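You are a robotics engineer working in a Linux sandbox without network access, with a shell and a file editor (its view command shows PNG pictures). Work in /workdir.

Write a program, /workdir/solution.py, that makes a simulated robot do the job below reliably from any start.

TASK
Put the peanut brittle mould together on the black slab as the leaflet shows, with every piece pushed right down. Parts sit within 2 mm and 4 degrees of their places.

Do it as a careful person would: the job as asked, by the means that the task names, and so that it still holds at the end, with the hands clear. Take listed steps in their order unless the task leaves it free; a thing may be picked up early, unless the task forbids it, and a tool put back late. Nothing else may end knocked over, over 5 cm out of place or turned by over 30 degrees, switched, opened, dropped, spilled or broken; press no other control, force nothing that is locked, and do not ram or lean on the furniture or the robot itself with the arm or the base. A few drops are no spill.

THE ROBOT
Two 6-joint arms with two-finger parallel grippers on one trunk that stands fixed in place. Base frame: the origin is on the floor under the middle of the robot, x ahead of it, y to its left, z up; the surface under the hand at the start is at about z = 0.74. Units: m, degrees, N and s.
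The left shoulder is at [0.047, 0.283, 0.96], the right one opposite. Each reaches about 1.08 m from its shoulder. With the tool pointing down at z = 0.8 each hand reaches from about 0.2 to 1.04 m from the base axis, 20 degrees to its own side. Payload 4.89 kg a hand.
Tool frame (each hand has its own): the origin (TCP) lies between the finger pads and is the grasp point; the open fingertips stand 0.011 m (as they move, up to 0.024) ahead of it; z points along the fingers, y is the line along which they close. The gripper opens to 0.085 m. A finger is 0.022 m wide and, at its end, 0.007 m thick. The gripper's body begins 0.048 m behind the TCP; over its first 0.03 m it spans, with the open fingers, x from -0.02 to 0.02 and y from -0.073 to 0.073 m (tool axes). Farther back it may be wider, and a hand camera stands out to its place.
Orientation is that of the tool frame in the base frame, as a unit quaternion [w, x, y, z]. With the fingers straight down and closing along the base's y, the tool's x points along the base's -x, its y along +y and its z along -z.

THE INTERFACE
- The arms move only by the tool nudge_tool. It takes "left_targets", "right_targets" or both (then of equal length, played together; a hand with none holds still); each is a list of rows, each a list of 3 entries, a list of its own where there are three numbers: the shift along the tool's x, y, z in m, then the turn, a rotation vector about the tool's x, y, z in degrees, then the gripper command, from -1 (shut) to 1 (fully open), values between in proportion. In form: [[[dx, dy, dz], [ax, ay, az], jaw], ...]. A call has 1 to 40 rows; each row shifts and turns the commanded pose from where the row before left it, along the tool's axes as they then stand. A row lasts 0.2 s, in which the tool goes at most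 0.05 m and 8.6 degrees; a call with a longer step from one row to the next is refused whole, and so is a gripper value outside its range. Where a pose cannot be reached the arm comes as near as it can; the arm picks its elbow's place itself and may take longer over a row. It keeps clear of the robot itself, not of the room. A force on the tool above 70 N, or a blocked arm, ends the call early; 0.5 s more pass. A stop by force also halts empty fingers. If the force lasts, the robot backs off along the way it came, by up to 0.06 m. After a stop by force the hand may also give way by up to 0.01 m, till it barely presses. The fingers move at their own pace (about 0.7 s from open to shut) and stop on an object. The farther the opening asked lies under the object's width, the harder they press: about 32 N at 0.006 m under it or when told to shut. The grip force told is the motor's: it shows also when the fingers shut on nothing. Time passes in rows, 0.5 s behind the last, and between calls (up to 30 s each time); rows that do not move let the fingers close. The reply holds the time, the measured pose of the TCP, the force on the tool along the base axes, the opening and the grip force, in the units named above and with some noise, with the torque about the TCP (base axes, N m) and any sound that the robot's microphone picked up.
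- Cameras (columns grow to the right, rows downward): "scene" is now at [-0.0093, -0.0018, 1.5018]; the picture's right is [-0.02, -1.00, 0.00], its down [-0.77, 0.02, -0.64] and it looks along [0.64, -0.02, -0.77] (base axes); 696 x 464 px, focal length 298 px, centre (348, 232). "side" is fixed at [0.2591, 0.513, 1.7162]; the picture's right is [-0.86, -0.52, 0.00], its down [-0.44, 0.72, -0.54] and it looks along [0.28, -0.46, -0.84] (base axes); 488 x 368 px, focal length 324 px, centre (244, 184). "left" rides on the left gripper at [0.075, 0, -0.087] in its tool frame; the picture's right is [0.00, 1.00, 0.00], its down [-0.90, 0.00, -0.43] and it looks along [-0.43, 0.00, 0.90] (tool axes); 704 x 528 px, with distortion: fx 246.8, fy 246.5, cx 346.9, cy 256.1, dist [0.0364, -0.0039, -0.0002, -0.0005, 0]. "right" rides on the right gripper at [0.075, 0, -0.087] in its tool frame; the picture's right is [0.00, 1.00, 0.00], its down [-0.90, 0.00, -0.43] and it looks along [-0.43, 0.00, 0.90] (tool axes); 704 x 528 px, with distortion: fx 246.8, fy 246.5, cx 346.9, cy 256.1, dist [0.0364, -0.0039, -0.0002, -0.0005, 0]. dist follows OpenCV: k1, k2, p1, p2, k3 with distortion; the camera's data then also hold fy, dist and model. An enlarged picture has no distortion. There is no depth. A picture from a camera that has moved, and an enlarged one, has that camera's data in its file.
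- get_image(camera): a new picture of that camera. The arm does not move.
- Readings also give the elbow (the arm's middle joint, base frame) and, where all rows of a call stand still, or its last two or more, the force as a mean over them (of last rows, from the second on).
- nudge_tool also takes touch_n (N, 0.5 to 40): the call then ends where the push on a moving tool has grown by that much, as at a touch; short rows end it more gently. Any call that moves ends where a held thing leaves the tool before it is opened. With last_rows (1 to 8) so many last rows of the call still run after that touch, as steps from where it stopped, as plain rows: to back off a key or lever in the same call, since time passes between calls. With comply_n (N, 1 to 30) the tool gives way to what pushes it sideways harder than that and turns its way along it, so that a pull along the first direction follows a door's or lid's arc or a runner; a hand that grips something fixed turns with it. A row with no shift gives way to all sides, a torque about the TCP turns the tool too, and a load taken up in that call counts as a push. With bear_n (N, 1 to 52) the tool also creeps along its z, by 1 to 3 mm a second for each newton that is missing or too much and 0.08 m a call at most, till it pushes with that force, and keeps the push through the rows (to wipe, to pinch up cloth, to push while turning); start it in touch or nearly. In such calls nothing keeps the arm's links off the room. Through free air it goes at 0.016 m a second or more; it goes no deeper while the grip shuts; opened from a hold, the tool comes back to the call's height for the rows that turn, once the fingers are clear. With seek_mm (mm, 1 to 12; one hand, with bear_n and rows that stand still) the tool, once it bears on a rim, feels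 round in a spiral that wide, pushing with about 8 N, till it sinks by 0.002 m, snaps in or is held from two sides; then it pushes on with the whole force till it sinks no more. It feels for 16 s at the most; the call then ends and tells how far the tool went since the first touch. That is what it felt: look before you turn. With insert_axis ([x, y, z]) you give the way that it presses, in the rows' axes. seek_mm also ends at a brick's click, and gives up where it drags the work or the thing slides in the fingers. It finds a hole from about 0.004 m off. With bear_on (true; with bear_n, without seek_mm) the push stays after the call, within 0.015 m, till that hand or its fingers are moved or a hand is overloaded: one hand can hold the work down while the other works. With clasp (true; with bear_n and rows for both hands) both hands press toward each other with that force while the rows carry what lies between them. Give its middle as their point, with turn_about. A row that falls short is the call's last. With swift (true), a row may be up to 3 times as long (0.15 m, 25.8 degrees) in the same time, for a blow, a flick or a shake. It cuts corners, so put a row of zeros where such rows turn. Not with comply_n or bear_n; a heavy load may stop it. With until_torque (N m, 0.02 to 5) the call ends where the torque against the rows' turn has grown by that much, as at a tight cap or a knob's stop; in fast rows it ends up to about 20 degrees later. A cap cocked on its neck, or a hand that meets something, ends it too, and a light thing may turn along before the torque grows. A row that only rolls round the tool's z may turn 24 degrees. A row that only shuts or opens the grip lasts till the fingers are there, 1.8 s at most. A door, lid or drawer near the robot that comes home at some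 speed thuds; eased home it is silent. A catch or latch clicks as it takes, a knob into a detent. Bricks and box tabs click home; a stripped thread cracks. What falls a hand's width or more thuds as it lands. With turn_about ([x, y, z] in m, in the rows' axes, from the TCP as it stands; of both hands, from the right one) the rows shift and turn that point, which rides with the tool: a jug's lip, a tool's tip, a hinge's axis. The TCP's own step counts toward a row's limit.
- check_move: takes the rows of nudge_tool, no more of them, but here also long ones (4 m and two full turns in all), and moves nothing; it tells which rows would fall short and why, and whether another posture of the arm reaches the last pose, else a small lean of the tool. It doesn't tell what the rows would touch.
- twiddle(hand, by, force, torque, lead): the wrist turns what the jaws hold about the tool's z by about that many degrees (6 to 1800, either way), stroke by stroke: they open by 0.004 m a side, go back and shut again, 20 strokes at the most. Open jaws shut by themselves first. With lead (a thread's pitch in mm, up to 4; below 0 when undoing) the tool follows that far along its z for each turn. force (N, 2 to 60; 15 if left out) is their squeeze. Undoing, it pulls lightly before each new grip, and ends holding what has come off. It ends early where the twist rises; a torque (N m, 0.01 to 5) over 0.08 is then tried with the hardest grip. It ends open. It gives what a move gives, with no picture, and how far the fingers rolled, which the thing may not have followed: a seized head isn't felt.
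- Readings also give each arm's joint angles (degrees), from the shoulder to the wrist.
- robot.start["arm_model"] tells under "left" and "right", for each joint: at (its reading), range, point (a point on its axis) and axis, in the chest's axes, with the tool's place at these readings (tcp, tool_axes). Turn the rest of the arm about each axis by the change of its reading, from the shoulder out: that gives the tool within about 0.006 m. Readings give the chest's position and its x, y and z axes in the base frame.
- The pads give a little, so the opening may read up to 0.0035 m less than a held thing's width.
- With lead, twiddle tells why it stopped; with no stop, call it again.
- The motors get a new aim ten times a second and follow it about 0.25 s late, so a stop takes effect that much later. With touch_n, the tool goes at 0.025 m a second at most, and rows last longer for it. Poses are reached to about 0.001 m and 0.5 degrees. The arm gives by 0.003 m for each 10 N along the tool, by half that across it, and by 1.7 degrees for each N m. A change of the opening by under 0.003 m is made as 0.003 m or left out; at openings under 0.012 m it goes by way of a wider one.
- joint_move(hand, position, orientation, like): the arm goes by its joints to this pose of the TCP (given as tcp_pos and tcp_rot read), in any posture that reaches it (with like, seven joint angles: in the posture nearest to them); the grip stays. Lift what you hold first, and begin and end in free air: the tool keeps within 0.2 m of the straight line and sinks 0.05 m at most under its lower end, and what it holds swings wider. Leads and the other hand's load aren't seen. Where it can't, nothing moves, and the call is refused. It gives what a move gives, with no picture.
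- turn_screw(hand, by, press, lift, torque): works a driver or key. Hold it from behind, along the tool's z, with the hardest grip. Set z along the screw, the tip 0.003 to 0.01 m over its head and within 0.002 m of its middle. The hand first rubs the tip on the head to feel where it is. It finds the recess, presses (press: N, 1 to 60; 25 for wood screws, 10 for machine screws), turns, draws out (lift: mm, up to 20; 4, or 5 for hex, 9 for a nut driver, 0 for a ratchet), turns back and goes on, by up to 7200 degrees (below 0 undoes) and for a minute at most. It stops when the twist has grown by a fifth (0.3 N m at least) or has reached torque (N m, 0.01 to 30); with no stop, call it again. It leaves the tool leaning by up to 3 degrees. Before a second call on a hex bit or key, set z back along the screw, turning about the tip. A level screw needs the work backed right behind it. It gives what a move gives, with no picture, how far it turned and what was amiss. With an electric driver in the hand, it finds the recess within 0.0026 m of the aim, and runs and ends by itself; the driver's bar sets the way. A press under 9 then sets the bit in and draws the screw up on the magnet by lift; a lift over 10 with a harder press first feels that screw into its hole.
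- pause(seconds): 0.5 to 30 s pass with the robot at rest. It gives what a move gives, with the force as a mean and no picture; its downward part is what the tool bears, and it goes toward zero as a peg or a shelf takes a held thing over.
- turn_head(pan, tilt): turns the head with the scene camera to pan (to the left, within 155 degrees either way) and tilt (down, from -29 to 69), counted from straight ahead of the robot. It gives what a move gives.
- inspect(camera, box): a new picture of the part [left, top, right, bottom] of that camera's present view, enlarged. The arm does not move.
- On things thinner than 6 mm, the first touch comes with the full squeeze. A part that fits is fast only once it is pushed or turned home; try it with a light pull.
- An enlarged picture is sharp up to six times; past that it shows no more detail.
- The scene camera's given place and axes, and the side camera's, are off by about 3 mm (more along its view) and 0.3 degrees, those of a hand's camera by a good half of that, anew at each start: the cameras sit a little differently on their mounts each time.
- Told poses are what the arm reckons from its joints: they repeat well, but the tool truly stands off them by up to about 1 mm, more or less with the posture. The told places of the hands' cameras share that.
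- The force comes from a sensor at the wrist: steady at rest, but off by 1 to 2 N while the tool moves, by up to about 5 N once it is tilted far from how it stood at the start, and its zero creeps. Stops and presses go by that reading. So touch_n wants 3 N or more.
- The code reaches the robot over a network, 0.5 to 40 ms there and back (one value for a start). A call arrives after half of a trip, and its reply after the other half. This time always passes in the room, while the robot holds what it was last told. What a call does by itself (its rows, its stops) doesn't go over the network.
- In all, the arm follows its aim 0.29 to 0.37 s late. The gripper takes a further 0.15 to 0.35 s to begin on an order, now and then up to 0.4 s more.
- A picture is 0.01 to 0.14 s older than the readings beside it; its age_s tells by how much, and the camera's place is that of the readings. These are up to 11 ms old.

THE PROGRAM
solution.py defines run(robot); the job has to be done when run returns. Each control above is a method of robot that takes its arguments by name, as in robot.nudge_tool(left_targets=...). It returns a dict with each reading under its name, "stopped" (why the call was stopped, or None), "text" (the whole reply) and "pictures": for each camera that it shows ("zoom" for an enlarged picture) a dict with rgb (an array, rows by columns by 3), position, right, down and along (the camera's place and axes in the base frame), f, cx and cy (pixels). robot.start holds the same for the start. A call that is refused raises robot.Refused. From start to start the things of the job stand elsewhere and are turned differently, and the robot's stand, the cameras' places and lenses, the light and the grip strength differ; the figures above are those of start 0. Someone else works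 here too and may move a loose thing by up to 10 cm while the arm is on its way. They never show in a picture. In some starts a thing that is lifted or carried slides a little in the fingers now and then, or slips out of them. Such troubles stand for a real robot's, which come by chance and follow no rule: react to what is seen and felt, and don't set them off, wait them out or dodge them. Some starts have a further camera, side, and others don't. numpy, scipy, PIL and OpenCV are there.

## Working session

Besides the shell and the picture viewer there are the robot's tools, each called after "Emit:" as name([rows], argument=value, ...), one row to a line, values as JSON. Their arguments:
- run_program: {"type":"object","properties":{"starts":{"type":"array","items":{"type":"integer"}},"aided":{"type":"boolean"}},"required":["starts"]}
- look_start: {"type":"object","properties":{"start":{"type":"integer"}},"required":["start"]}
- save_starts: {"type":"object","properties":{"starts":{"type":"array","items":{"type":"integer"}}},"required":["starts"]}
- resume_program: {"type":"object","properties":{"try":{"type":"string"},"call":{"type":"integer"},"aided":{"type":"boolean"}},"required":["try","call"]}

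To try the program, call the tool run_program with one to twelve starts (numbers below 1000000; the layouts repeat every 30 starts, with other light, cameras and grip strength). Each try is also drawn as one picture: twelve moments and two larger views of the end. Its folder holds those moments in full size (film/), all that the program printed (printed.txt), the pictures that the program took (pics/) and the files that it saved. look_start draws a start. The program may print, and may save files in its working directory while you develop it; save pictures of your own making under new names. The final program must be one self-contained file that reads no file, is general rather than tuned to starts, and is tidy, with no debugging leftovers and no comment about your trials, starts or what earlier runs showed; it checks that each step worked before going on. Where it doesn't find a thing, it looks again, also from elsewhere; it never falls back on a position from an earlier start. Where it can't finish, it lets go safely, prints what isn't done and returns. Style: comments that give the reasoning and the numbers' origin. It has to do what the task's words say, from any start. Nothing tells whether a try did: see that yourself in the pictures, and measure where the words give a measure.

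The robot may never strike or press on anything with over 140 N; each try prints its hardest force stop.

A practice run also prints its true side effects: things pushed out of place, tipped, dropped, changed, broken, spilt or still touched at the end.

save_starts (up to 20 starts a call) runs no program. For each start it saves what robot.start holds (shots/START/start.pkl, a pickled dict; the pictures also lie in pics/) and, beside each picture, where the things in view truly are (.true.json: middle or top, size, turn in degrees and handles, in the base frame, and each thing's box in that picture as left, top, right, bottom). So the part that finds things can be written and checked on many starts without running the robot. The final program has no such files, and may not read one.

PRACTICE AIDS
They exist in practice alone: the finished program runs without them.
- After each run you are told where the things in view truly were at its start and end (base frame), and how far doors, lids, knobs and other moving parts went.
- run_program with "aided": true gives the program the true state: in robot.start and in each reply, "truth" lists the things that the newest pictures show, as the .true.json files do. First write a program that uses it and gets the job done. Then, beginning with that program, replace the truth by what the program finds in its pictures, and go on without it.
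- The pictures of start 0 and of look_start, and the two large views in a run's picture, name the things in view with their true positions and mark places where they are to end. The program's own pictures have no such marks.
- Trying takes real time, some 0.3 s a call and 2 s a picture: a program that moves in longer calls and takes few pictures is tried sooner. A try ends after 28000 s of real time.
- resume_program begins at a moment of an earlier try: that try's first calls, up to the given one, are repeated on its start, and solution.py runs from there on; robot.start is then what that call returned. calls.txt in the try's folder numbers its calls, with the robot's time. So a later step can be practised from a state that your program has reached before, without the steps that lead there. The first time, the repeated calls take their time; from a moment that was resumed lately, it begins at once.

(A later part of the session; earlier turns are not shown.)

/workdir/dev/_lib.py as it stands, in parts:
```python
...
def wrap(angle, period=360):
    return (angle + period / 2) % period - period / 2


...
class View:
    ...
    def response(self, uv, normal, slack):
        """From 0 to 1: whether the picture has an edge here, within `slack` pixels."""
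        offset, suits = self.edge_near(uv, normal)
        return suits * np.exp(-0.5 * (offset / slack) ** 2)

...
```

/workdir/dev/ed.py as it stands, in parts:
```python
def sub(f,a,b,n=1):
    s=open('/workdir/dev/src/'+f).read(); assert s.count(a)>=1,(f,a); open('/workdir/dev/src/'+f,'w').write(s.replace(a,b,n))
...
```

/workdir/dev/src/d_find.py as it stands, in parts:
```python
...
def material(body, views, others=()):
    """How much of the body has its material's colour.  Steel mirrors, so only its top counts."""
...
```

```bash
cd /workdir; cat dev/t26.py dev/t27.py dev/t28.py dev/t29.py; cat dev/hook.py; cat dev/x_drop.py; diff dev/src/d_find.py dev/src_bak_ctx11/d_find.py
```

```text
"""t26.py TAG RUNS.. : benchmark of find_pieces on recorded surveys (aided runs) -> /tmp/bench_TAG.pkl"""
import os; os.environ['OMP_NUM_THREADS']=os.environ['OPENBLAS_NUM_THREADS']='1'
from dbg import *; L=lib(); from _lib import *
import multiprocessing as mp
cv2.setNumThreads(1); L.log=lambda *a,**k:None; L.LIKELY=2.0
SH={'grooved rail':RAIL,'end wall':WALL,'long divider':LONG,'short divider':SHORT}
def work(run):
    c=pickle.load(open(run+'/calls.pkl','rb')); out=[]; last=None; same=0
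    K=kept(L,run); boards=next(k[2]['boards'] for k in K if len(k[2]['boards'])==2)
    for tag,make,st,n in K:
        if tag!='survey': continue
        if len(st['boards'])<2: st['boards']=boards
        T={}
        for k in range(n-5,n+1):
            for t in c[k][2].get('truth',[]):
                if t['name'] in SH: T[tuple(np.round(t['centre'],2))]=t
        T=list(T.values()); near=lambda b,t,d=.007:b.shape is SH[t['name']] and np.linalg.norm(b.centre-t['centre'])<d
        known=[body(L,d) for d in [st['slab'],*st['boards'],*st['seated'].values()]]
        known+=[b for b in (body(L,d) for d in st['loose']) if any(near(b,t) for t in T)]
        held=[h for h in st['hands'].values() if h['held']]
        new=[t for t in T if not any(near(b,t) for b in known) and t['centre'][2]<.81]
        key=sorted(tuple(np.round(t['centre'],2)) for t in new); same=same+1 if key==last else 0; last=key
        if same>(5 if new else 0): continue
        views=make(); t0=time.process_time()
        found=find_pieces(views,list({SH[t['name']] for t in new}|{SHORT,LONG}),known); dt=time.process_time()-t0
        for t in new:
            ends=np.array(t['centre'])+np.outer((-1,1),turn(Z*t['yaw'])[:,0])*SH[t['name']].half[0]
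            if all(v.at(v.free,v.project(ends)[0]).all() for v in views):
                m=[b for b in found if near(b,t)]
                out.append(('true',run[-11:],n,t['name'],t['centre'],t['tilt'],m[0].merit if m else 0,show(L,m[0])[14:] if m else ''))
        out+=[('false',run[-11:],n,b.shape.name,b.centre.round(3).tolist(),0,b.merit,show(L,b)[14:]) for b in found if not any(near(b,t) for t in T)]
        out.append(('time',dt))
    return out
runs=[r for a in sys.argv[2:] for r in sorted(glob.glob('/workdir/runs/'+a+'*'))]
R=sum(mp.Pool(os.cpu_count()).map(work,runs,1),[]); pickle.dump(R,open('/tmp/bench_%s.pkl'%sys.argv[1],'wb'))
tr=np.array([r[6] for r in R if r[0]=='true']); fa=np.array([r[6] for r in R if r[0]=='false']); ti=[r[1] for r in R if r[0]=='time']
print(len(ti),'surveys, cpu %.1f'%np.mean(ti),'true',len(tr))
for th in (2,2.5,3,3.3,3.7,4,4.5,5): print(th,'missed',(tr<=th).sum(),'false',(fa>th).sum())
"""t27.py TAG [TAG2]: list misses and false finds, grouped"""
import pickle,sys,collections,numpy as np
for tag in sys.argv[1:]:
    R=pickle.load(open('/tmp/bench_%s.pkl'%tag,'rb')); G=collections.defaultdict(list)
    for r in R:
        if r[0]=='true': G[(r[1],r[3][:5],tuple(np.round(r[4],2).tolist()),round(r[4][2],3),r[5])].append((r[2],round(r[6],1)))
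    print('==',tag)
    for k,v in G.items():
        if min(m for _,m in v)<3.5: print('MISS',*k,' '.join('%d:%.1f'%x for x in v[:8]))
    for r in R:
        if r[0]=='false' and r[6]>3.0: print('FALSE',r[1],r[2],r[3][:5],r[7],'%.1f'%r[6])
"""t28.py: features of true poses and of false candidates on the hard surveys"""
import os; os.environ['OMP_NUM_THREADS']=os.environ['OPENBLAS_NUM_THREADS']='1'
from dbg import *; L=lib(); from _lib import *
import multiprocessing as mp, collections
cv2.setNumThreads(1); L.log=lambda *a,**k:None; L.LIKELY=1.5
SH={'grooved rail':RAIL,'end wall':WALL,'long divider':LONG,'short divider':SHORT}
R=pickle.load(open('/tmp/bench_base.pkl','rb')); hard=collections.defaultdict(set)
for r in R:
    if r[0]=='true' and r[6]<4.5 or r[0]=='false' and 2.4<r[6]<5: hard[r[1]].add(r[2])
def feats(b,views,known):
    out=[]
    for vs in (views[0],views[1]):
        r,a=edge_responses(b,vs,known); out+=[(~a).sum()/3,r[~a].mean() if (~a).any() else 0,a.sum()/3,r[a].mean() if a.any() else 0]
    return out+[material(b,views[0],known),abs(wrap(heading(b.T[2,2:0:-1]),90)),b.merit]
def work(run):
    c=pickle.load(open('/workdir/runs/'+run+'/calls.pkl','rb')); out=[]
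    for tag,make,st,n in kept(L,'/workdir/runs/'+run):
        if tag!='survey' or n not in hard[run]: continue
        T={}
        for k in range(n-5,n+1):
            for t in c[k][2].get('truth',[]):
                if t['name'] in SH: T[tuple(np.round(t['centre'],2))]=t
        T=list(T.values()); near=lambda b,t,d=.007:b.shape is SH[t['name']] and np.linalg.norm(b.centre-t['centre'])<d
        known=[body(L,d) for d in [st['slab'],*st['boards'],*st['seated'].values()]]
        known+=[b for b in (body(L,d) for d in st['loose']) if any(near(b,t) for t in T)]
        new=[t for t in T if not any(near(b,t) for b in known) and t['centre'][2]<.81]
        views=make(); rest=[unexplained(v,known) for v in views]
        found=find_pieces(views,list({SH[t['name']] for t in new}|{SHORT,LONG}),known)
        for t in new:
            ends=np.array(t['centre'])+np.outer((-1,1),turn(Z*t['yaw'])[:,0])*SH[t['name']].half[0]
            if all(v.at(v.free,v.project(ends)[0]).all() for v in views):
                m=[b for b in found if near(b,t)]; kind='true'
                if not m:
                    kind='miss'; m=[Body(SH[t['name']],pose(t['centre'],turn(Z*t['yaw'])@turn(X*r))) for r in (t['tilt'],-t['tilt'])]
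                    for p in m: fit([(p,(1,1,1,2,.5,.5))],rest,known); p.merit=merit(p,rest,known)
                    m=[max(m,key=lambda p:sum(support(p,views,known)))]
                out.append((kind,run,n,t['name'][0],t['tilt'],feats(m[0],(rest,views),known),m[0].T))
        out+=[('false',run,n,b.shape.name[0],0,feats(b,(rest,views),known),b.T) for b in found if not any(near(b,t) for t in T)]
    return out
R=sum(mp.Pool(2).map(work,list(hard),1),[]); pickle.dump(R,open('/tmp/feat.pkl','wb'))
print({k:sum(r[0]==k for r in R) for k in('true','miss','false')})
import pickle,sys
R=pickle.load(open('/tmp/feat.pkl','rb'))
for k in sys.argv[2:]:
    for r in R:
        if r[0]==k and (r[5][-1]>float(sys.argv[1]) if k=='false' else r[5][-1]<float(sys.argv[1])+2): print(k[0],r[1][1:3],r[1][-2:],r[2],r[3],r[4],'%d %.2f %d %.2f | %d %.2f %d %.2f | m%.2f r%d  %.1f'%tuple(r[5]),(r[6][:3,3]*1e3).round().astype(int) if k=='false' else '')


# ---- development hook: records every reply, logs to a file
import pickle as _pk, time as _tm, builtins as _bi, traceback as _tb
_run=run
def log(*a,end='\n'):
    with open('log.txt','a') as f: _bi.print('[%d]'%NCALL,*a,file=f,end=end)
def show(b):
    R=b.T[:3,:3]
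    return '%-13s %s yaw %7.2f pitch %5.2f roll %6.2f'%(b.shape.name,(b.centre*1000).round(1),heading(R[:,0]),np.degrees(np.arcsin(R[2,0])),np.degrees(np.arctan2(R[2,1],R[2,2])))
_K=[]
def state(job):
    d=lambda b:(b.shape.name,b.T.copy())
    return dict(slab=d(job.slab),boards=[d(b) for b in job.boards.values()],leaflet=job.leaflet,loose=[d(b) for b in job.loose],seated={SEATS.index(k):d(b) for k,b in job.seated.items()},room=job.room,
        hands={h.side:dict(correction=h.correction,y_limit=h.chain.y_limit,opening=h.opening,held=h.held and d(h.held),grip=h.grip,pose=h.pose) for h in job.hands})
def keep(tag,views,job):
    _K.append(dict(tag=tag,call=NCALL,views=[(v._n,v.T.copy(),v._hid,v._cast) for v in views],state=state(job)))
_vi=View.__init__
def _vinit(s,picture,correction=np.eye(4),hidden_by=(),cast=1.0):
    _vi(s,picture,correction,hidden_by,cast); s._n=NCALL; s._hid=list(hidden_by); s._cast=cast
View.__init__=_vinit
class _Rec:
    def __init__(s,r): s._r=r; s.start=r.start; s.Refused=r.Refused; s.calls=[('start',{},s._strip(r.start))]; s.t=0
    def _strip(s,d):
        d=dict(d); d['pictures']={k:{a:b for a,b in v.items() if a!='rgb'} for k,v in d.get('pictures',{}).items()}; return d
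    def __getattr__(s,n):
        def f(**k):
            snapshot(); r=getattr(s._r,n)(**k); s.calls.append((n,k,s._strip(r))); s.t=r.get('time_s',s.t)
            global NCALL; NCALL=len(s.calls)-1
            if r.get('stopped') and 'as much as was asked' not in r['stopped']: log('      STOP t',s.t,r['stopped'][:110])
            return r
        return f
NCALL=0
def run(robot):
    rec=_Rec(robot); t=_tm.time(); c=_tm.process_time()
    try: _run(rec)
    except Exception: log(_tb.format_exc()); raise
    finally:
        _pk.dump(rec.calls,open('calls.pkl','wb')); _pk.dump(_K,open('keep.pkl','wb')); _pk.dump(_SNAP,open('snap.pkl','wb')); log('real',round(_tm.time()-t),'cpu',round(_tm.process_time()-c),'sim',rec.t)

# ---- snapshots of the job, one before each call, for resuming
import io as _io
_NAMED=lambda:{**{('shape',s.name):s for s in (RAIL,WALL,LONG,SHORT,SLAB,RAIL_BOARD,DIVIDER_BOARD)},**{('seat',i):s for i,s in enumerate(SEATS)}}
_JOB=[];_SNAP={}
_wi=Workplace.__init__
def _winit(s,robot): _wi(s,robot); _JOB[:]=[s]
Workplace.__init__=_winit
def snapshot():
    if not _JOB: return
    j=_JOB[0]; ids={id(v):k for k,v in _NAMED().items()}
    class P(_pk.Pickler):
        def persistent_id(s,o):
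            if id(o) in ids: return ids[id(o)]
            if o is j.robot: return ('robot',)
            if isinstance(o,type) and o.__name__ in('Body','Hand','Chain','Job','Workplace'): return ('class',o.__name__)
            if isinstance(o,np.ndarray) and o.ndim==3 and o.dtype==np.uint8: return ('rgb',o.shape)
    f=_io.BytesIO(); P(f).dump(j); _SNAP[NCALL]=f.getvalue()
def restore(data,robot):
    named=_NAMED()
    class U(_pk.Unpickler):
        def persistent_load(s,k): return robot if k[0]=='robot' else globals()[k[1]] if k[0]=='class' else np.zeros(k[1],np.uint8) if k[0]=='rgb' else named[k]
    j=U(_io.BytesIO(data)).load(); _JOB[:]=[j]
    for h in j.hands:
        if not hasattr(h.chain,'y_limit'): h.chain.y_limit=h.y_limit+0.008
    return j

# ---- truth after each look at the mould (aided runs)
_cm=Workplace.check_mould
def _check(s,views):
    out=_cm(s,views); T=s.robot.calls[-1][2].get('truth')
    slab=[t for t in T or [] if t['name']=='stone slab']
    if slab:
        F=inverse(pose(slab[0]['centre'],s.slab.T[:3,:3])); txt=[]
        for t in T:
            p=apply(F,t['centre'])
            if t['name'].split()[-1] in('rail','wall','divider') and abs(p[0])<.17 and abs(p[1])<.12:
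                seat=min((k for k in SEATS if k.shape.name in t['name']),key=lambda k:np.linalg.norm(k.T[:2,3]-p[:2]))
                d=(p[:2]-seat.T[:2,3])/MM
                txt.append((SEATS.index(seat),'%s%d(%.0f %.0f %.0f t%s)'%(seat.shape.name[0],SEATS.index(seat),*d,t['centre'][2]*1000-772,t['tilt'])))
        log('   TRUE',slab[0]['centre'][:2],*[x for _,x in sorted(txt)])
    return out
Workplace.check_mould=_check

# ---- true height of the held piece and of the neighbours that are off (aided runs)
def true_held(job,hand):
    T=job.robot.calls[-1][2].get('truth')
    if not T or not hand.held: return ''
    F=inverse(job.slab.T); t=min((t for t in T if t['name'].endswith(hand.held.shape.name)),key=lambda t:np.linalg.norm(np.array(t['centre'])-hand.pose[:3,3]),default=None)
    if t is None: return ''
    z=lambda t:[round(z*1000)-758 for z in t['foot_top_z']]
    return 'true %s %s'%(z(t),''.join('%s%d:%d '%(o['name'][0],o['tilt']%180,z(o)[1]) for o in T if o is not t and o['name'].split()[-1] in('rail','wall') and np.abs(apply(F,o['centre'])[:2]).max()<.12 and (z(o)[1]>29 or (o['name'][0]=='g' and 1<o['tilt']%180<179))))

# ---- test only: let go of each piece once, somewhere on its way
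_tv=Workplace.travel
_dropped=set()
def _travel(s,hand,*goals,rest=0):
    seat=s.next_seat()
    if not hasattr(_travel,'rng'):
        _travel.rng=np.random.default_rng(int(s.slab.centre[0]*1e4)+globals().get('SEED',0)); _travel.drop=_travel.rng.permutation(11)[:3]
    if hand.held and seat and seat not in _dropped and SEATS.index(seat) in _travel.drop:
        _dropped.add(seat)
        way=hand.plan([goals[0]]) and s.route(hand,goals[0])
        if way:
            k=int(_travel.rng.uniform(0,1)*len(way)); way=way+[way[-1]]*4
            steps=[inverse(A)@B for A,B in zip([hand.pose]+way,way)]
            jaw=2*(hand.gap+0.006)/FULL_GAP-1
            rows=[[S[:3,3].tolist(),turn_of(S[:3,:3]).tolist(),jaw if i>=k-2 else -1] for i,S in enumerate(steps)][:k+4][:40]
            log('   DROP at row',k,'of',len(way)-4)
            piece,hand.held=hand.held,None
            hand.note(s.robot.nudge_tool(**{hand.side+'_targets':rows})); hand.set_opening(0)
            piece.T=hand.pose@hand.grip
            T=s.robot.calls[-1][2].get('truth',[])
            log('   FELL',*[(t['centre'],t['tilt'],t['yaw']) for t in T if t['name'].endswith(piece.shape.name) and (t['tilt']%180>5 or abs(t['centre'][2]-.764)>.003 and abs(t['centre'][2]-.772)>.001)])
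            raise Trouble('dropped on purpose',piece.centre)
    return _tv(s,hand,*goals,rest=rest)
Workplace.travel=_travel
154c154
<     if gap < -3 * MM or (response[~across] - 0.2).sum() <= 0 or (response[across] - 0.08).sum() <= 0:
---
>     if gap < -3 * MM or (response[~across] - 0.3).sum() <= 0 or (response[across] - 0.08).sum() <= 0:
157c157
<     rests = (1 if gap < 3 * MM else 0.7) * np.interp(abs(wrap(roll, 90)), (3, 15), (1, 0.82))
---
>     rests = (1 if gap < 3 * MM else 0.7) * np.interp(abs(wrap(roll, 90)), (3, 12, 20), (1, 0.88, 0.65))
161,162c161
<     ends = np.interp(response[across].mean(), (0.1, 0.4), (0.6, 1))  # shadows have long edges too, but no slots
<     return rests * ends * material(body, views, others) ** 2 * score
---
>     return rests * material(body, views, others) ** 2 * score
186d184
<     rest.free = view.free * (1 - taken)
194,209d191
< def guesses(shapes, views, sure):
<     """Rough poses of pieces, each with how far it may be off lengthwise; `sure` may grow meanwhile."""
<     for line in lines_in_space(views)[:200]:
<         if not any(on_body(line, body) for body in sure):
<             length = np.linalg.norm(line[1] - line[0])
<             for body in pieces_along(line, [shape for shape in shapes if length < 2 * shape.half[0] + 0.03], views):
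<                 yield body, abs(body.shape.half[0] - length / 2) + 0.012
<     # Between the slab and a board, a fallen divider may show no long edge of its own.
<     for slab, shape, end, (roll, gap), flip in itertools.product(
<             sure[:1], {LONG, SHORT} & {*shapes}, (90, -90), ((90, 1), (90, 4), (60, 0), (45, 0), (-65, 0)), (0, 180)):
<         R = turn(X * (roll + flip))
<         _, width, height = np.abs(R) @ shape.half
<         beside = slab.T @ pose(R=turn(Z * end)) @ pose((0, SLAB.half[0] + width + gap * MM, 0), R)
<         yield Body(shape, at_height(beside, TABLE_Z + height)), 0.12
< 
< 
214,215c196,197
<     for body, reach in guesses(shapes, views, sure):
<         if any(alike(body, other) for other in tried) or material(body, views) < 0.45:
---
>     for line in lines_in_space(views)[:200]:
>         if any(on_body(line, body) for body in sure):
217,225c199,210
<         tried.append(Body(body.shape, body.T))
<         if slide(body, views, reach) > 0.08:
<             fit([(body, GUESSED)], views, known)
<             if square_up(body):
<                 fit([(body, SURVEYED)], views, known, 2 * MM)
<             body.merit = merit(body, views, known)
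<             candidates.append(body)
<             if body.merit > SURE:
<                 sure.append(body)
---
>         length, first = np.linalg.norm(line[1] - line[0]), len(candidates)
>         for body in pieces_along(line, [shape for shape in shapes if length < 2 * shape.half[0] + 0.03], views):
>             if any(alike(body, other) for other in tried) or material(body, views) < 0.45:
>                 continue
>             tried.append(Body(body.shape, body.T))
>             if slide(body, views, abs(body.shape.half[0] - length / 2) + 0.012) > 0.08:
>                 fit([(body, GUESSED)], views, known)
>                 if square_up(body):
>                     fit([(body, SURVEYED)], views, known, 2 * MM)
>                 body.merit = merit(body, views, known)
>                 candidates.append(body)
>         sure += [body for body in candidates[first:] if body.merit > SURE]
```

```bash
cd /workdir; cat dev/src/c_vision.py; cat dev/t21.py dev/t16.py dev/build.py
```

```text
# --------------------------------------------------------------------------------------- vision

def camera_pose(picture):
    left, _, right = np.linalg.svd(np.column_stack([picture[k] for k in ("right", "down", "along")]))
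    return pose(picture["position"], left @ right)


class View:
    """A picture without distortion, with its camera's pose and its edge pixels."""

    def __init__(self, picture, correction=np.eye(4), hidden_by=(), cast=1.0):
        self.T = camera_pose(picture) @ correction
        self.f, self.middle = picture["f"], np.array([picture["cx"], picture["cy"]]) - 0.5
        rgb = (np.asarray(picture["rgb"]) / cast).astype(np.float32)
        self.size = np.array(rgb.shape[1::-1])
        self.rgb = cv2.GaussianBlur(rgb, (0, 0), 1.0)
        self.free = np.zeros(rgb.shape[:2], np.uint8)
        self.free[3:-3, 3:-3] = 1
        for T, half in hidden_by:
            uv, depth = self.project(apply(T, CORNERS * (half + MM)))
            if (depth > 0.01).sum() > 2:
                cv2.fillConvexPoly(self.free, cv2.convexHull(uv[depth > 0.01].round().astype(np.int32)), 0)
        self.find_edge_pixels()

    @property
    def eye(self):
        return self.T[:3, 3]

    def project(self, points):
        local = (points - self.eye) @ self.T[:3, :3]
        return self.middle + self.f * local[..., :2] / np.maximum(local[..., 2:], 1e-3), local[..., 2]

    def rays(self, uv):
        return unit(np.concatenate([(uv - self.middle) / self.f, np.ones_like(uv[..., :1])], -1)) @ self.T[:3, :3].T

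    def at(self, image, uv):
        column, row = np.moveaxis(np.clip(np.rint(uv), 0, self.size - 1).astype(np.intp), -1, 0)
        return image[row, column]

    def find_edge_pixels(self):
        # Logarithms make an edge's strength independent of the light; hue counts more than
        # brightness since wood on wood differs mostly in hue and shadows mostly in brightness.
        r, g, b = cv2.split(np.log(self.rgb + 20))
        self.tint = cv2.GaussianBlur(np.dstack([r - g, g - b]), (0, 0), 0.7)
        channels = (r + g + b) / 3, 1.2 * self.tint[..., 0], 0.7 * self.tint[..., 1]
        gx, gy = (np.array([cv2.Scharr(c, -1, i, 1 - i) / 32 for c in channels]) for i in (1, 0))
        xx, xy, yy = (gx * gx).sum(0), (gx * gy).sum(0), (gy * gy).sum(0)
        angle = np.arctan2(2 * xy, xx - yy) / 2
        slope = np.sqrt((xx + yy + np.hypot(xx - yy, 2 * xy)) / 2)
        nx, ny = np.cos(angle), np.sin(angle)
        v, u = np.indices(slope.shape, np.float32)
        ahead, behind = (cv2.remap(slope, u + s * nx, v + s * ny, cv2.INTER_LINEAR) for s in (1, -1))
        floor = max(2.5 * np.median(slope), 0.008)  # most pixels hold nothing but grain
        ridge = (slope > floor) & (slope >= ahead) & (slope > behind) & (self.free > 0)
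        ridge[0, 0] = True
        offset = (ahead - behind)[ridge] / (2 * (2 * slope - ahead - behind)[ridge] + 1e-9)
        self.edge_normal = np.column_stack([nx[ridge], ny[ridge]])
        self.edge_at = np.column_stack([u[ridge], v[ridge]]) + self.edge_normal * offset[:, None]
        self.edge_strength = slope[ridge] ** 2 / (slope[ridge] ** 2 + 0.032 ** 2)  # wood grain: 0.015
        _, labels = cv2.distanceTransformWithLabels((~ridge).astype(np.uint8), cv2.DIST_L2, 5,
                                                    labelType=cv2.DIST_LABEL_PIXEL)
        self.nearest_edge = labels - 1

    def locate(self, points, directions):
        """Pixel, picture normal and pixels per metre of edge points."""
        uv, depth = self.project(points)
        run = self.project(points + directions * MM)[0] - uv
        return uv, unit(run[..., ::-1] * (1, -1) + 1e-9), self.f / np.maximum(depth, 1e-3)

    def edge_near(self, uv, normal):
        """The nearest edge pixel: its offset along the normal, and how well it suits that edge."""
        index = self.at(self.nearest_edge, uv)
        to = self.edge_at[index] - uv
        offset = (to * normal).sum(-1)
        aside = (to * to).sum(-1) - offset ** 2
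        agreement = (self.edge_normal[index] * normal).sum(-1) ** 2
        return offset, self.edge_strength[index] * agreement ** 6 * (aside < 2.5)

    def response(self, uv, normal, slack):
        """From 0 to 1: whether the picture has an edge here, within `slack` pixels."""
        offset, suits = self.edge_near(uv, normal)
        return suits * np.exp(-0.5 * (offset / slack) ** 2)

    def overhead(self, z, centre, half, cell):
        """The level plane at z seen from above: colours, where they are valid, and the places."""
        axes = [np.arange(c - h, c + h, cell) for c, h in zip(centre, half)]
        places = np.stack(np.broadcast_arrays(axes[0][None], axes[1][:, None], z), -1)
        uv = self.project(places)[0].astype(np.float32)
        return cv2.remap(self.rgb, uv, None, cv2.INTER_LINEAR), self.at(self.free, uv) > 0, places


def hidden(points, eye, bodies):
    """Which points have a body between them and the eye."""
    result = np.zeros(len(points), bool)
    for body in (body for body in bodies if body.shape.boxes):
        start, ends = apply(inverse(body.T), eye), apply(inverse(body.T), points)
        centres, halves = (np.array(v) for v in zip(*[(T[:3, 3], half) for T, half in body.shape.boxes]))
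        low, high = centres - halves, centres + halves
        # Shrunk a little, so that a body doesn't hide the edges that it merely touches.
        inset = 0.2 * MM + body.shape.rounding
        low[:, 1:] += inset
        high[:, 1:] -= inset
        low[:, 0] += inset
        high[:, 0] -= inset

        def crosses(low, high, ends):
            a, b = ((side[:, None] - start) / (ends - start + 1e-12) for side in (low, high))
            enter, leave = np.minimum(a, b).max(-1), np.maximum(a, b).min(-1)
            return ((enter < leave) & (enter < 1) & (leave > 0)).any(0)

        near = np.flatnonzero(crosses(low.min(0)[None], high.max(0)[None], ends))
        result[near] |= crosses(low, high, ends[near])
    return result


def visible_edges(body, view, others=(), anywhere=False):
    """The body's edge points that the view should show, in its own frame, and their directions."""
    point, direction, a, b = np.moveaxis(body.shape.edges, 1, 0)
    sight = unit(apply(inverse(body.T), view.eye) - point)
    facing_a, facing_b = (sight * a).sum(1) > 0, (sight * b).sum(1) > 0
    keep = (facing_a | facing_b) & (np.abs((sight * direction).sum(1)) < 0.9)
    if body.shape.rounding:  # a rounded edge is sharp only in outline, where the ray grazes it
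        keep &= facing_a != facing_b
        out = unit(np.cross(sight, direction))
        out *= np.sign((out * (a + b)).sum(1))[:, None]
        point = point + body.shape.rounding * (out - a - b)
    world = apply(body.T, point)
    keep &= anywhere | (view.at(view.free, view.project(world)[0]) > 0)
    keep[keep] = ~hidden(world[keep], view.eye, [body, *(o for o in others if o is not body)])
    return point[keep], direction[keep]


# How far things may be off in a fit: mm along, then degrees about, their own axes.
FIXED = (0.001,) * 6
ON_TABLE = (10, 10, 0.01, 0.001, 0.001, 3)
GUESSED = (3, 2, 2, 6, 1.5, 1.5)
SURVEYED = (3, 2, 2, 0.5, 1, 1.5)
SEATED = (0.7, 0.7, 0.01, 0.01, 0.01, 0.3)  # heights are felt far better than they are seen
UNMOVED = (0.1, 0.1, 0.001, 0.001, 0.001, 0.05)
ARM_ERROR = (1, 1, 1, 0.12, 0.12, 0.12)


def fit(bodies, views, others=(), reach=3 * MM, cameras=()):
    """Move bodies (and cameras) till their edges lie on the pictures' edges.

    bodies are (body, sigma) pairs and cameras (view, sigma) pairs, with sigmas as above.
    Each model point is drawn to all edge pixels within reach, ever more to the nearest.
    Returns the correction found for each camera.
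    """
    movers, sigmas = zip(*bodies, *cameras)
    sigma = np.concatenate([np.r_[np.array(s[:3]) * MM, np.radians(s[3:])] for s in sigmas])
    first = [thing.T for thing in movers]
    state = np.zeros(len(sigma))
    scene = [*others, *(body for body, _ in bodies if body not in others)]
    widths = np.geomspace(reach / 2, 0.1 * MM, 7)
    for stage, width in enumerate(widths):
        if stage % 3 == 0:
            seen = [(i, view, *visible_edges(body, view, scene))
                    for i, (body, _) in enumerate(bodies) for view in views]
        terms = []
        for i, view, point, direction in seen:
            if not len(point):
                continue
            T = bodies[i][0].T
            world = apply(T, point)
            uv, normal, scale = view.locate(world, direction @ T[:3, :3].T)
            blur = np.hypot(width * scale, 0.6)
            steps = 1.5 * np.arange(-int(blur.max() * 1.7) - 1, int(blur.max() * 1.7) + 2)
            offset, suits = view.edge_near(uv[:, None] + steps[:, None] * normal[:, None], normal[:, None])
            # How the pixel moves along the normal as the point moves: `pull`, in the base frame.
            pull = np.column_stack([normal, -((uv - view.middle) * normal).sum(1) / view.f])
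            pull = scale[:, None] * pull @ view.T[:3, :3].T
            J = np.zeros((len(point), len(sigma)))
            blocks = [(i, T, 1)] + [(k, view.T, -1) for k, thing in enumerate(movers) if thing is view]
            for k, frame, sign in blocks:
                J[:, 6 * k:6 * k + 3] = sign * pull @ frame[:3, :3]
                J[:, 6 * k + 3:6 * k + 6] = sign * np.cross(world - frame[:3, 3], pull) @ frame[:3, :3]
            terms.append((J, offset + steps, suits * (np.abs(offset) <= 0.75), blur, 0.4 * MM * scale + 0.4))
        step = np.zeros(len(sigma))
        for _ in range(5):
            H, g = np.diag(sigma ** -2.0), -state / sigma ** 2
            for J, offset, suits, blur, noise in terms:
                share = suits * np.exp(-0.5 * ((offset - (J @ step)[:, None]) / blur[:, None]) ** 2)
                share /= (share.sum(1, keepdims=True) + 0.15) * noise[:, None] ** 2
                H += J.T @ (J * share.sum(1)[:, None])
                g += J.T @ (share * offset).sum(1)
            step = np.linalg.solve(H, g)
        state += step
        changes = [pose(s[:3], turn(np.degrees(s[3:]))) for s in state.reshape(-1, 6)]
        for thing, T, change in zip(movers, first, changes):
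            thing.T = T @ change
    return changes[len(bodies):]


def edge_responses(body, views, others=()):
    """How well each visible edge point is met, and whether its edge runs across the body."""
    responses, across = [np.zeros(0)], [np.zeros(0, bool)]
    for view in views:
        point, direction = visible_edges(body, view, others)
        uv, normal, scale = view.locate(apply(body.T, point), direction @ body.T[:3, :3].T)
        responses.append(view.response(uv, normal, np.hypot(0.35 * MM * scale, 0.7)))
        across.append(np.abs(direction[:, 0]) < 0.9)
    return np.concatenate(responses), np.concatenate(across)


def support(body, views, others=()):
    """The mean edge response along the body and across it."""
    response, across = edge_responses(body, views, others)
    return tuple(response[part].sum() / (part.sum() + 3) for part in (~across, across))


def blackness(rgb, valid):
    """Much darker than the table, which fills most of the picture, and not brown."""
    r, g, _ = np.moveaxis(np.log((rgb + 5) / np.median(rgb[valid] + 5, axis=0)), -1, 0)
    return np.clip((-g - 0.25) / 0.25, 0, 1) * np.clip((0.3 - (r - g)) / 0.1, 0, 1)


def yellowness(rgb, valid):
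    """Pale wood has far less blue than green, unlike table, slab and paper."""
    tint = np.log((rgb[..., 1] + 5) / (rgb[..., 2] + 5))
    return np.clip((tint - np.median(tint[valid]) - 0.08) / 0.15, 0, 1)


def find_plate(view, shape, likeness, centre, half):
    """Find the slab or a board as the rectangle that is alike inside and unlike around it."""
    cell = 4 * MM
    rgb, valid, places = view.overhead(TABLE_Z + 2 * shape.half[2], centre, half, cell)
    image = np.where(valid, likeness(rgb, valid), 0.3).astype(np.float32)
    grid = np.moveaxis(np.mgrid[-52:53, -52:53][::-1] * cell, 0, -1)
    best = (0, None)
    for yaw in range(-180, 0, 3):
        outside = (np.abs(grid @ turn(Z * yaw)[:2, :2]) - shape.half[:2]).max(-1)
        inner, rim, ring = outside < 0, (outside < 0) & (outside > -0.02), (outside > 0) & (outside < 0.02)
        kernel = (inner / inner.sum() + rim / rim.sum()) / 2 - ring / ring.sum()
        score = cv2.filter2D(image, -1, kernel.astype(np.float32), borderType=cv2.BORDER_CONSTANT)
        if score.max() > best[0]:
            spot = places[np.unravel_index(score.argmax(), score.shape)]
            best = (score.max(), Body(shape, pose(spot - shape.half[2] * Z, turn(Z * yaw))))
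    return best[1] if best[0] > 0.4 else None


def free_table(view, start, axis, length, half_width):
    """The x or y at which the green table top ends, going from `start` along that base axis."""
    cell, window = 2 * MM, 40
    way = np.eye(2)[axis]
    rgb, valid, places = view.overhead(TABLE_Z, start[:2] + way * length / 2,
                                       way * length / 2 + way[::-1] * half_width, cell)
    green, valid, places = (np.moveaxis(a, 1 - axis, 0) for a in (np.log(rgb + 5) @ (-0.7, 1, -0.3), valid, places))
    rows = np.flatnonzero(valid.sum(1) > 10)
    profile = np.array([np.median(green[row, valid[row]]) for row in rows])
    # The long windows pass over a piece that lies across the way, the short ones place the step.
    drops = [np.median(profile[max(i - window, 0):i]) - np.median(profile[i:i + window])
             + profile[i - 5:i].mean() - profile[i:i + 5].mean() for i in range(8, len(rows) - 15)]
    return places[rows[8 + np.argmax(drops)], 0, axis] if drops and max(drops) > 0.05 else None


"""t21.py RUN CALL.. : what pick would do at these snapshots"""
from t16 import *
for a in sys.argv[1:]:
    run,call=a.split(':'); job=get(run,int(call)); seat=job.next_seat(); t=time.time()
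    pieces=sorted((p for p in job.loose if p.shape is seat.shape),key=lambda p:np.linalg.norm(p.centre-job.slab.centre))
    way=[p for p in pieces if clearance(p.boxes(),[(job.slab.T,SLAB.half+(0,0,.1))])<0]
    print('==',a,end=' '); c=job.choose(way or pieces,seat)
    if c is None and pieces:
        P=sorted(job.pushes((way or pieces)[0]),key=lambda p:p[0])
        for p in P[:2]: print('   push',round(p[0],3),(p[1][:3,3]*1e3).round(),round(yaw_of(p[1][:3,:3])),(p[2]*1e3).round())
    print('   %.1fs'%(time.time()-t))
"""restore a job snapshot offline: from t16 import *; job=get(run,call)"""
from dbg import *
import subprocess,importlib
src=''.join(open(f).read() for f in sorted(glob.glob('/workdir/dev/src/*.py')))+open('/workdir/dev/hook.py').read()
open('/workdir/dev/_full.py','w').write(src)
import _full as L
from _full import *
L.log=lambda *a,**k:print(*a,**k)
def get(run,call):
    return restore(pickle.load(open(f'/workdir/runs/{run}/snap.pkl','rb'))[call],None)
"""build.py [extra.py]: development build; build.py final: strips the log/keep lines and the hook"""
import glob,sys,re
src=''.join(open(f).read() for f in sorted(glob.glob('/workdir/dev/src/*.py')))
if sys.argv[1:]==['final']:
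    src=''.join(l for l in src.splitlines(True) if not re.match(r'\s*(log|keep)\(',l))
else:
    src+=''.join(open('/workdir/dev/'+f).read() for f in sys.argv[1:])+open('/workdir/dev/hook.py').read()
compile(src,'solution.py','exec'); open('/workdir/solution.py','w').write(src); print(len(src.splitlines()),'lines')
```

```bash
cd /workdir/dev; cp -r src src_bak_ctx12; python3 - <<'E'
from ed import *
sub('src/d_find.py','''    ends = np.interp(response[across].mean(), (0.1, 0.4), (0.6, 1))  # shadows have long edges too, but no slots
    return rests * ends * material(body, views, others) ** 2 * score
''','''    if abs(wrap(roll, 180)) > 15:  # a shadow has long edges like a fallen piece's, but no slots
        rests *= np.interp(response[across].mean(), (0.1, 0.4), (0.6, 1))
    return rests * material(body, views, others) ** 2 * score
''')
E
cat ed.py; cat dbg.py | head -60; (time python3 t26.py v2 053 > /tmp/v2.txt 2>&1; python3 t27.py v2 >> /tmp/v2.txt) > /tmp/v2.time 2>&1 &
sleep 1; python3 t27.py v1 | head -70
```

```text
def sub(f,a,b,n=1):
    s=open('/workdir/dev/src/'+f).read(); assert s.count(a)>=1,(f,a); open('/workdir/dev/src/'+f,'w').write(s.replace(a,b,n))
def between(f,a,b,new):
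    """replace from the start of a up to (not including) b"""
    s=open('/workdir/dev/src/'+f).read(); i=s.index(a); j=s.index(b,i); open('/workdir/dev/src/'+f,'w').write(s[:i]+new+s[j:])
import pickle,glob,json,time,sys
from PIL import Image
sys.path.insert(0,'/workdir/dev')
from util import load
def lib(*names):
    src=''.join(open(f).read() for f in sorted(glob.glob('/workdir/dev/src/*.py')) if not names or f.split('/')[-1][0] in names)
    open('/workdir/dev/_lib.py','w').write(src); import _lib; return _lib
def overlay(L,view,bodies,scale=1,others=None,mask=True):
    np,cv2=L.np,L.cv2
    im=view.rgb.clip(0,255).astype(np.uint8)
    im=cv2.resize(im,None,fx=scale,fy=scale,interpolation=cv2.INTER_CUBIC)
    if mask:
        cs,_=cv2.findContours(cv2.resize(view.free,None,fx=scale,fy=scale,interpolation=0),cv2.RETR_LIST,cv2.CHAIN_APPROX_SIMPLE); cv2.drawContours(im,cs,-1,(0,128,255),1)
    for b in bodies:
        p,d=L.visible_edges(b,view,bodies if others is None else others)
        uv,n,sc=view.locate(L.apply(b.T,p),d@b.T[:3,:3].T); r=view.response(uv,n,np.hypot(.35e-3*sc,.7))
        for q,k in zip((uv+.5)*scale-.5,r):
            x,y=int(round(q[0])),int(round(q[1])); im[max(y-(scale>1),0):y+1,max(x-(scale>1),0):x+1]=(0,255,0) if k>.35 else (255,0,255)
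    return im
def save(ims,cols,path='/workdir/pics/m0.png'):
    import numpy as np
    h=max(i.shape[0] for i in ims); w=max(i.shape[1] for i in ims); W=np.zeros((h*((len(ims)+cols-1)//cols),w*cols,3),np.uint8)
    for k,i in enumerate(ims): W[k//cols*h:k//cols*h+i.shape[0],k%cols*w:k%cols*w+i.shape[1]]=i
    Image.fromarray(W).save(path)
def calls(run):
    """recorded calls with their pictures; each reply gets 'rd' = readings so far"""
    import numpy as np
    c=pickle.load(open(run+'/calls.pkl','rb')); fs=sorted(glob.glob(run+'/pics/*.png'),key=lambda f:(int(f.split('/')[-1].split('_')[0]),f)); rest=[f for f in fs if not f.split('/')[-1].startswith('000')]; rd={}
    rest=rest[len(rest)-sum(len(r['pictures']) for _,_,r in c[1:]):]
    for i,(n,k,r) in enumerate(c):
        rd={**rd,**r}; r['rd']=rd
        for cam,p in r['pictures'].items(): p['file']=f'{run}/pics/000_{cam}.png' if i==0 else rest.pop(0)
    return c
def pic(p):
    import numpy as np
    return {**p,'rgb':np.array(Image.open(p['file']).convert('RGB'))}
def show(L,b):
    R=b.T[:3,:3]; np=L.np
    return '%-13s %s yaw %7.2f pitch %5.2f roll %6.2f'%(b.shape.name,(b.centre*1000).round(1),L.heading(R[:,0]),np.degrees(np.arcsin(R[2,0])),np.degrees(np.arctan2(R[2,1],R[2,2])))
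def kept(L,run):
    """[(tag, views, state)] as the program had them"""
    c=calls(run); out=[]
    for k in pickle.load(open(run+'/keep.pkl','rb')):
        def make(more=(),k=k):
            vs=[]
            for n,T,hid,*cast in k["views"]:
                p=pic(next(iter(c[n][2]['pictures'].values())))
                vs.append(L.View(p,L.inverse(L.camera_pose(p))@T,hid+list(more),*cast))
            return vs
        out.append((k['tag'],make,k['state'],k['call']))
    return out
def body(L,d): return L.Body({s.name:s for s in (L.RAIL,L.WALL,L.LONG,L.SHORT,L.SLAB,L.RAIL_BOARD,L.DIVIDER_BOARD)}[d[0]],d[1].copy())
def truth(s):
    out={}
    for f in sorted(glob.glob(f'/workdir/shots/{s%30}/pics/*.true.json')):
        for t in json.load(open(f))['things']: out[(t['name'],tuple(t['centre']))]=t
    return list(out.values())
== v1
MISS 053_start30 short (0.66, -0.18, 0.76) 0.764 0 16:3.1
MISS 053_start30 end w (0.64, -0.31, 0.76) 0.761 121 114:5.0 120:0.0 126:6.1
MISS 053_start31 short (0.6, -0.11, 0.76) 0.764 0 16:2.8
MISS 053_start31 short (0.59, -0.15, 0.76) 0.764 0 16:3.1
MISS 053_start31 short (0.6, -0.07, 0.74) 0.741 90 342:4.5 348:5.1 354:4.3 386:3.9 392:4.3 413:4.0 534:4.6 540:0.0
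MISS 053_start31 short (0.58, -0.07, 0.74) 0.741 90 604:4.1 610:0.0
MISS 053_start33 long  (0.79, 0.3, 0.74) 0.741 90 304:11.9 311:11.3 317:11.7 324:0.0 330:11.4 337:11.7
MISS 053_start34 short (0.57, -0.23, 0.76) 0.764 0 16:0.0 105:4.2
MISS 053_start34 short (0.59, -0.19, 0.75) 0.75 44 403:0.0 409:0.0 415:0.0
MISS 053_start34 short (0.59, -0.19, 0.75) 0.751 42 447:0.0 453:0.0 534:0.0 540:6.0
MISS 053_start38 short (0.65, -0.12, 0.76) 0.764 0 16:3.2
MISS 053_start38 end w (0.65, -0.28, 0.76) 0.764 151 114:3.4 120:4.0 126:4.2 185:0.0 191:3.9
MISS 053_start40 short (0.57, -0.11, 0.76) 0.764 0 16:2.7 95:0.0
MISS 053_start40 short (0.57, -0.15, 0.76) 0.764 0 16:2.3 95:3.9
MISS 053_start40 short (0.57, -0.22, 0.76) 0.764 0 16:2.9
MISS 053_start40 short (0.57, -0.26, 0.76) 0.764 0 16:3.2
MISS 053_start40 short (0.59, -0.07, 0.75) 0.748 60 403:0.0 409:0.0 415:0.0 451:0.0 457:0.0 548:5.6 555:3.9 561:3.9
MISS 053_start44 short (0.68, -0.08, 0.75) 0.75 47 331:3.0 337:0.0 343:2.4
MISS 053_start44 short (0.68, -0.08, 0.75) 0.75 46 376:0.0 382:0.0
MISS 053_start44 short (0.68, -0.08, 0.75) 0.75 45 415:0.0
FALSE 053_start31 754 long  [457.  105.9 773. ] yaw   86.10 pitch -0.25 roll -21.13 5.2
FALSE 053_start32 102 short [614.6 273.8 755. ] yaw  179.84 pitch -1.14 roll   2.46 3.4
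FALSE 053_start36 23 long  [692.9 671.5 756.5] yaw    0.27 pitch -0.45 roll  22.37 3.2
FALSE 053_start37 16 short [ 636.4 -367.3  760.3] yaw   69.50 pitch  4.82 roll  -2.33 3.1
FALSE 053_start40 548 short [594.3  74.7 790.4] yaw -177.11 pitch  0.42 roll  66.63 3.0
FALSE 053_start40 567 short [596.9 110.9 785.1] yaw -177.40 pitch  0.14 roll  89.86 3.8
FALSE 053_start40 567 short [598.4  75.8 785. ] yaw    2.73 pitch -0.28 roll -89.89 3.8
FALSE 053_start44 451 short [747.6  79.8 758.4] yaw   82.07 pitch -0.20 roll   0.86 4.0Traceback (most recent call last):
  File "<stdin>", line 2, in <module>
  File "/workdir/dev/ed.py", line 2, in sub
    s=open('/workdir/dev/src/'+f).read(); assert s.count(a)>=1,(f,a); open('/workdir/dev/src/'+f,'w').write(s.replace(a,b,n))
      ~~~~^^^^^^^^^^^^^^^^^^^^^^^
FileNotFoundError: [Errno 2] No such file or directory: '/workdir/dev/src/src/d_find.py'
```

```bash
cd /workdir/dev; pkill -f t26.py; sleep 1; python3 - <<'E'
from ed import *
sub('d_find.py','''    ends = np.interp(response[across].mean(), (0.1, 0.4), (0.6, 1))  # shadows have long edges too, but no slots
    return rests * ends * material(body, views, others) ** 2 * score
''','''    if abs(wrap(roll, 180)) > 15:  # a shadow has long edges like a fallen piece's, but no slots
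        rests *= np.interp(response[across].mean(), (0.1, 0.4), (0.6, 1))
    return rests * material(body, views, others) ** 2 * score
''')
E
time python3 t26.py v2 053; python3 t27.py v2
```

```text
153 surveys, cpu 4.6 true 232
2 missed 23 false 32
2.5 missed 25 false 18
3 missed 25 false 11
3.3 missed 26 false 7
3.7 missed 30 false 5
4 missed 34 false 3
4.5 missed 52 false 1
5 missed 68 false 1
== v2
MISS 053_start30 end w (0.64, -0.31, 0.76) 0.761 121 114:5.0 120:0.0 126:6.1
MISS 053_start31 short (0.6, -0.07, 0.74) 0.741 90 342:4.5 348:5.1 354:4.3 386:3.9 392:4.3 413:4.0 534:4.6 540:0.0
MISS 053_start31 short (0.58, -0.07, 0.74) 0.741 90 604:4.1 610:0.0
MISS 053_start33 long  (0.79, 0.3, 0.74) 0.741 90 304:11.9 311:11.3 317:11.7 324:0.0 330:11.4 337:11.7
MISS 053_start34 short (0.57, -0.23, 0.76) 0.764 0 16:0.0 105:5.3
MISS 053_start34 short (0.59, -0.19, 0.75) 0.75 44 403:0.0 409:0.0 415:0.0
MISS 053_start34 short (0.59, -0.19, 0.75) 0.751 42 447:0.0 453:0.0 534:0.0 540:6.0
MISS 053_start38 end w (0.65, -0.28, 0.76) 0.764 151 114:3.4 120:4.0 126:4.2 185:0.0 191:3.9
MISS 053_start40 short (0.57, -0.11, 0.76) 0.764 0 16:3.5 95:0.0
MISS 053_start40 short (0.57, -0.15, 0.76) 0.764 0 16:2.3 95:4.5
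MISS 053_start40 short (0.59, -0.07, 0.75) 0.748 60 403:0.0 409:0.0 415:0.0 451:0.0 457:0.0 548:5.6 555:3.9 561:3.9
MISS 053_start44 short (0.68, -0.08, 0.75) 0.75 47 331:3.0 337:0.0 343:2.4
MISS 053_start44 short (0.68, -0.08, 0.75) 0.75 46 376:0.0 382:0.0
MISS 053_start44 short (0.68, -0.08, 0.75) 0.75 45 415:0.0
FALSE 053_start30 68 short [576.6 197.9 761.7] yaw    2.54 pitch -0.33 roll  -0.91 3.2
FALSE 053_start31 754 long  [457.  105.9 773. ] yaw   86.10 pitch -0.25 roll -21.13 5.2
FALSE 053_start32 102 short [614.6 273.8 755. ] yaw  179.84 pitch -1.14 roll   2.46 4.2
FALSE 053_start32 102 short [621.8 339.  763.1] yaw -175.26 pitch -0.09 roll   2.15 3.4
FALSE 053_start32 102 short [578.7 378.5 762.5] yaw -175.15 pitch -0.30 roll  -2.67 3.4
FALSE 053_start36 23 long  [692.9 671.5 756.5] yaw    0.27 pitch -0.45 roll  22.37 3.2
FALSE 053_start37 16 short [ 636.4 -367.3  760.3] yaw   69.50 pitch  4.82 roll  -2.33 3.2
FALSE 053_start40 548 short [594.3  74.7 790.4] yaw -177.11 pitch  0.42 roll  66.63 3.0
FALSE 053_start40 567 short [596.9 110.9 785.1] yaw -177.40 pitch  0.14 roll  89.86 3.8
FALSE 053_start40 567 short [598.4  75.8 785. ] yaw    2.73 pitch -0.28 roll -89.89 3.8
FALSE 053_start44 451 short [747.6  79.8 758.4] yaw   82.07 pitch -0.20 roll   0.86 4.0
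real	6m23.480s
user	12m8.530s
sys	0m0.717s
```

```bash
cd /workdir/dev; python3 t27.py base | grep -E "053|==" | head -50; cat t24.py t25.py
```

```text
== base
MISS 053_start30 end w (0.64, -0.31, 0.76) 0.761 121 114:3.6 120:0.0 126:4.6
MISS 053_start31 short (0.6, -0.07, 0.74) 0.741 90 342:0.0 348:0.0 354:0.0 386:0.0 392:0.0 413:3.9 534:0.0 540:0.0
MISS 053_start31 short (0.58, -0.07, 0.74) 0.741 90 604:0.0 610:0.0
MISS 053_start31 short (0.51, -0.07, 0.74) 0.741 90 672:0.0 678:0.0 684:0.0 690:0.0
MISS 053_start31 short (0.57, -0.07, 0.74) 0.741 90 729:0.0 735:0.0 741:0.0
MISS 053_start33 long  (0.79, 0.3, 0.74) 0.741 90 304:10.6 311:0.0 317:10.5 324:0.0 330:10.6 337:10.6
MISS 053_start34 short (0.59, -0.19, 0.75) 0.75 44 403:0.0 409:0.0 415:0.0
MISS 053_start34 short (0.59, -0.19, 0.75) 0.751 42 447:0.0 453:0.0 534:0.0 540:4.6
MISS 053_start34 short (0.59, -0.19, 0.75) 0.751 43 472:3.3 478:3.1 484:4.0
MISS 053_start38 end w (0.65, -0.28, 0.76) 0.764 151 114:2.7 120:2.7 126:3.2 185:0.0 191:3.0
MISS 053_start40 short (0.59, -0.07, 0.75) 0.748 60 403:0.0 409:0.0 415:0.0 451:0.0 457:0.0 548:4.0 555:0.0 561:2.5
MISS 053_start40 short (0.59, -0.07, 0.75) 0.748 59 476:4.6 482:0.0 488:0.0
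MISS 053_start44 short (0.68, -0.08, 0.75) 0.75 47 331:2.5 337:0.0 343:0.0
MISS 053_start44 short (0.68, -0.08, 0.75) 0.75 46 376:0.0 382:0.0
MISS 053_start44 short (0.68, -0.08, 0.75) 0.75 45 415:0.0
FALSE 053_start31 754 long  [457.  105.9 773. ] yaw   86.11 pitch -0.24 roll -21.13 4.1
FALSE 053_start32 102 short [590.8 273.9 754.9] yaw   -0.23 pitch -0.07 roll  -2.62 4.2
FALSE 053_start32 102 short [621.8 339.  763.1] yaw -175.26 pitch -0.09 roll   2.15 3.4
FALSE 053_start32 102 short [578.7 378.5 762.5] yaw -175.15 pitch -0.30 roll  -2.67 3.4
FALSE 053_start44 451 short [741.   31.9 758.6] yaw   82.08 pitch  0.10 roll   0.70 3.5
"""t24.py RUN:CALL.. : the survey pictures at/before these calls (one row each), no overlay unless -o"""
from dbg import *; L=lib(); from _lib import *
L.log=lambda *a,**k:None
ims=[]; ov='-o' in sys.argv
for a in [a for a in sys.argv[1:] if ':' in a]:
    run,call=a.split(':')
    tag,make,st,n=[k for k in kept(L,'/workdir/runs/'+run) if k[0]=='survey' and k[3]<=int(call)][-1]
    bodies=[body(L,d) for d in [st['slab'],*st['boards'],*st['loose'],*st['seated'].values()]]
    print(a,n)
    for v in make(): ims.append(overlay(L,v,bodies if ov else [],mask=False))
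save(ims,3)
"""t25.py RUN a b name : surveys in a range: merit of the true pose of the fallen piece, and what find_pieces finds"""
from dbg import *; L=lib(); from _lib import *
L.log=lambda *a,**k:None
run,a,b,name=sys.argv[1:5]; shape={'s':SHORT,'l':LONG}[name]
c=pickle.load(open(f'/workdir/runs/{run}/calls.pkl','rb')); ims=[]
for tag,make,st,n in kept(L,'/workdir/runs/'+run):
    if tag!='survey' or not int(a)<=n<=int(b): continue
    T=[t for k in range(n-6,n+1) for t in c[k][2].get('truth',[]) if t['name'].endswith(shape.name) and t['centre'][2]<.755]
    if not T: continue
    t=T[-1]; views=make(); known=[body(L,d) for d in [st['slab'],*st['boards'],*st['seated'].values(),*[d for d in st['loose'] if d[1][2,3]>.755]]]
    seen=[bool(v.at(v.free,v.project(np.array(t['centre']))[0])) for v in views]
    if sum(seen)<2: continue
    rest=[unexplained(v,known) for v in views]
    P=[Body(shape,pose(t['centre'],turn(Z*t['yaw'])@turn(X*r))) for r in (t['tilt'],-t['tilt'],180-t['tilt'],t['tilt']-180)]
    for p in P: fit([(p,(1,1,1,2,.5,.5))],rest,known); p.merit=merit(p,rest,known)
    p=max(P,key=lambda p:p.merit); lines=lines_in_space(rest)
    print(n,seen,'true merit %.1f (raw %.1f)'%(p.merit,merit(p,views,known)),'pts',len(edge_responses(p,rest,known)[0]),np.round(support(p,rest,known),2),'mat %.2f'%material(p,rest,known),'lines',[i for i,l in enumerate(lines) if on_body(l,p)][:4],len(lines),[show(L,q)[14:]+' %.1f'%q.merit for q in find_pieces(views,[shape],known)])
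    if len(ims)<6 and '-p' in sys.argv: ims+=[overlay(L,v,[p],others=known+[p],mask=False) for v in views]
if ims: save(ims,3)
```

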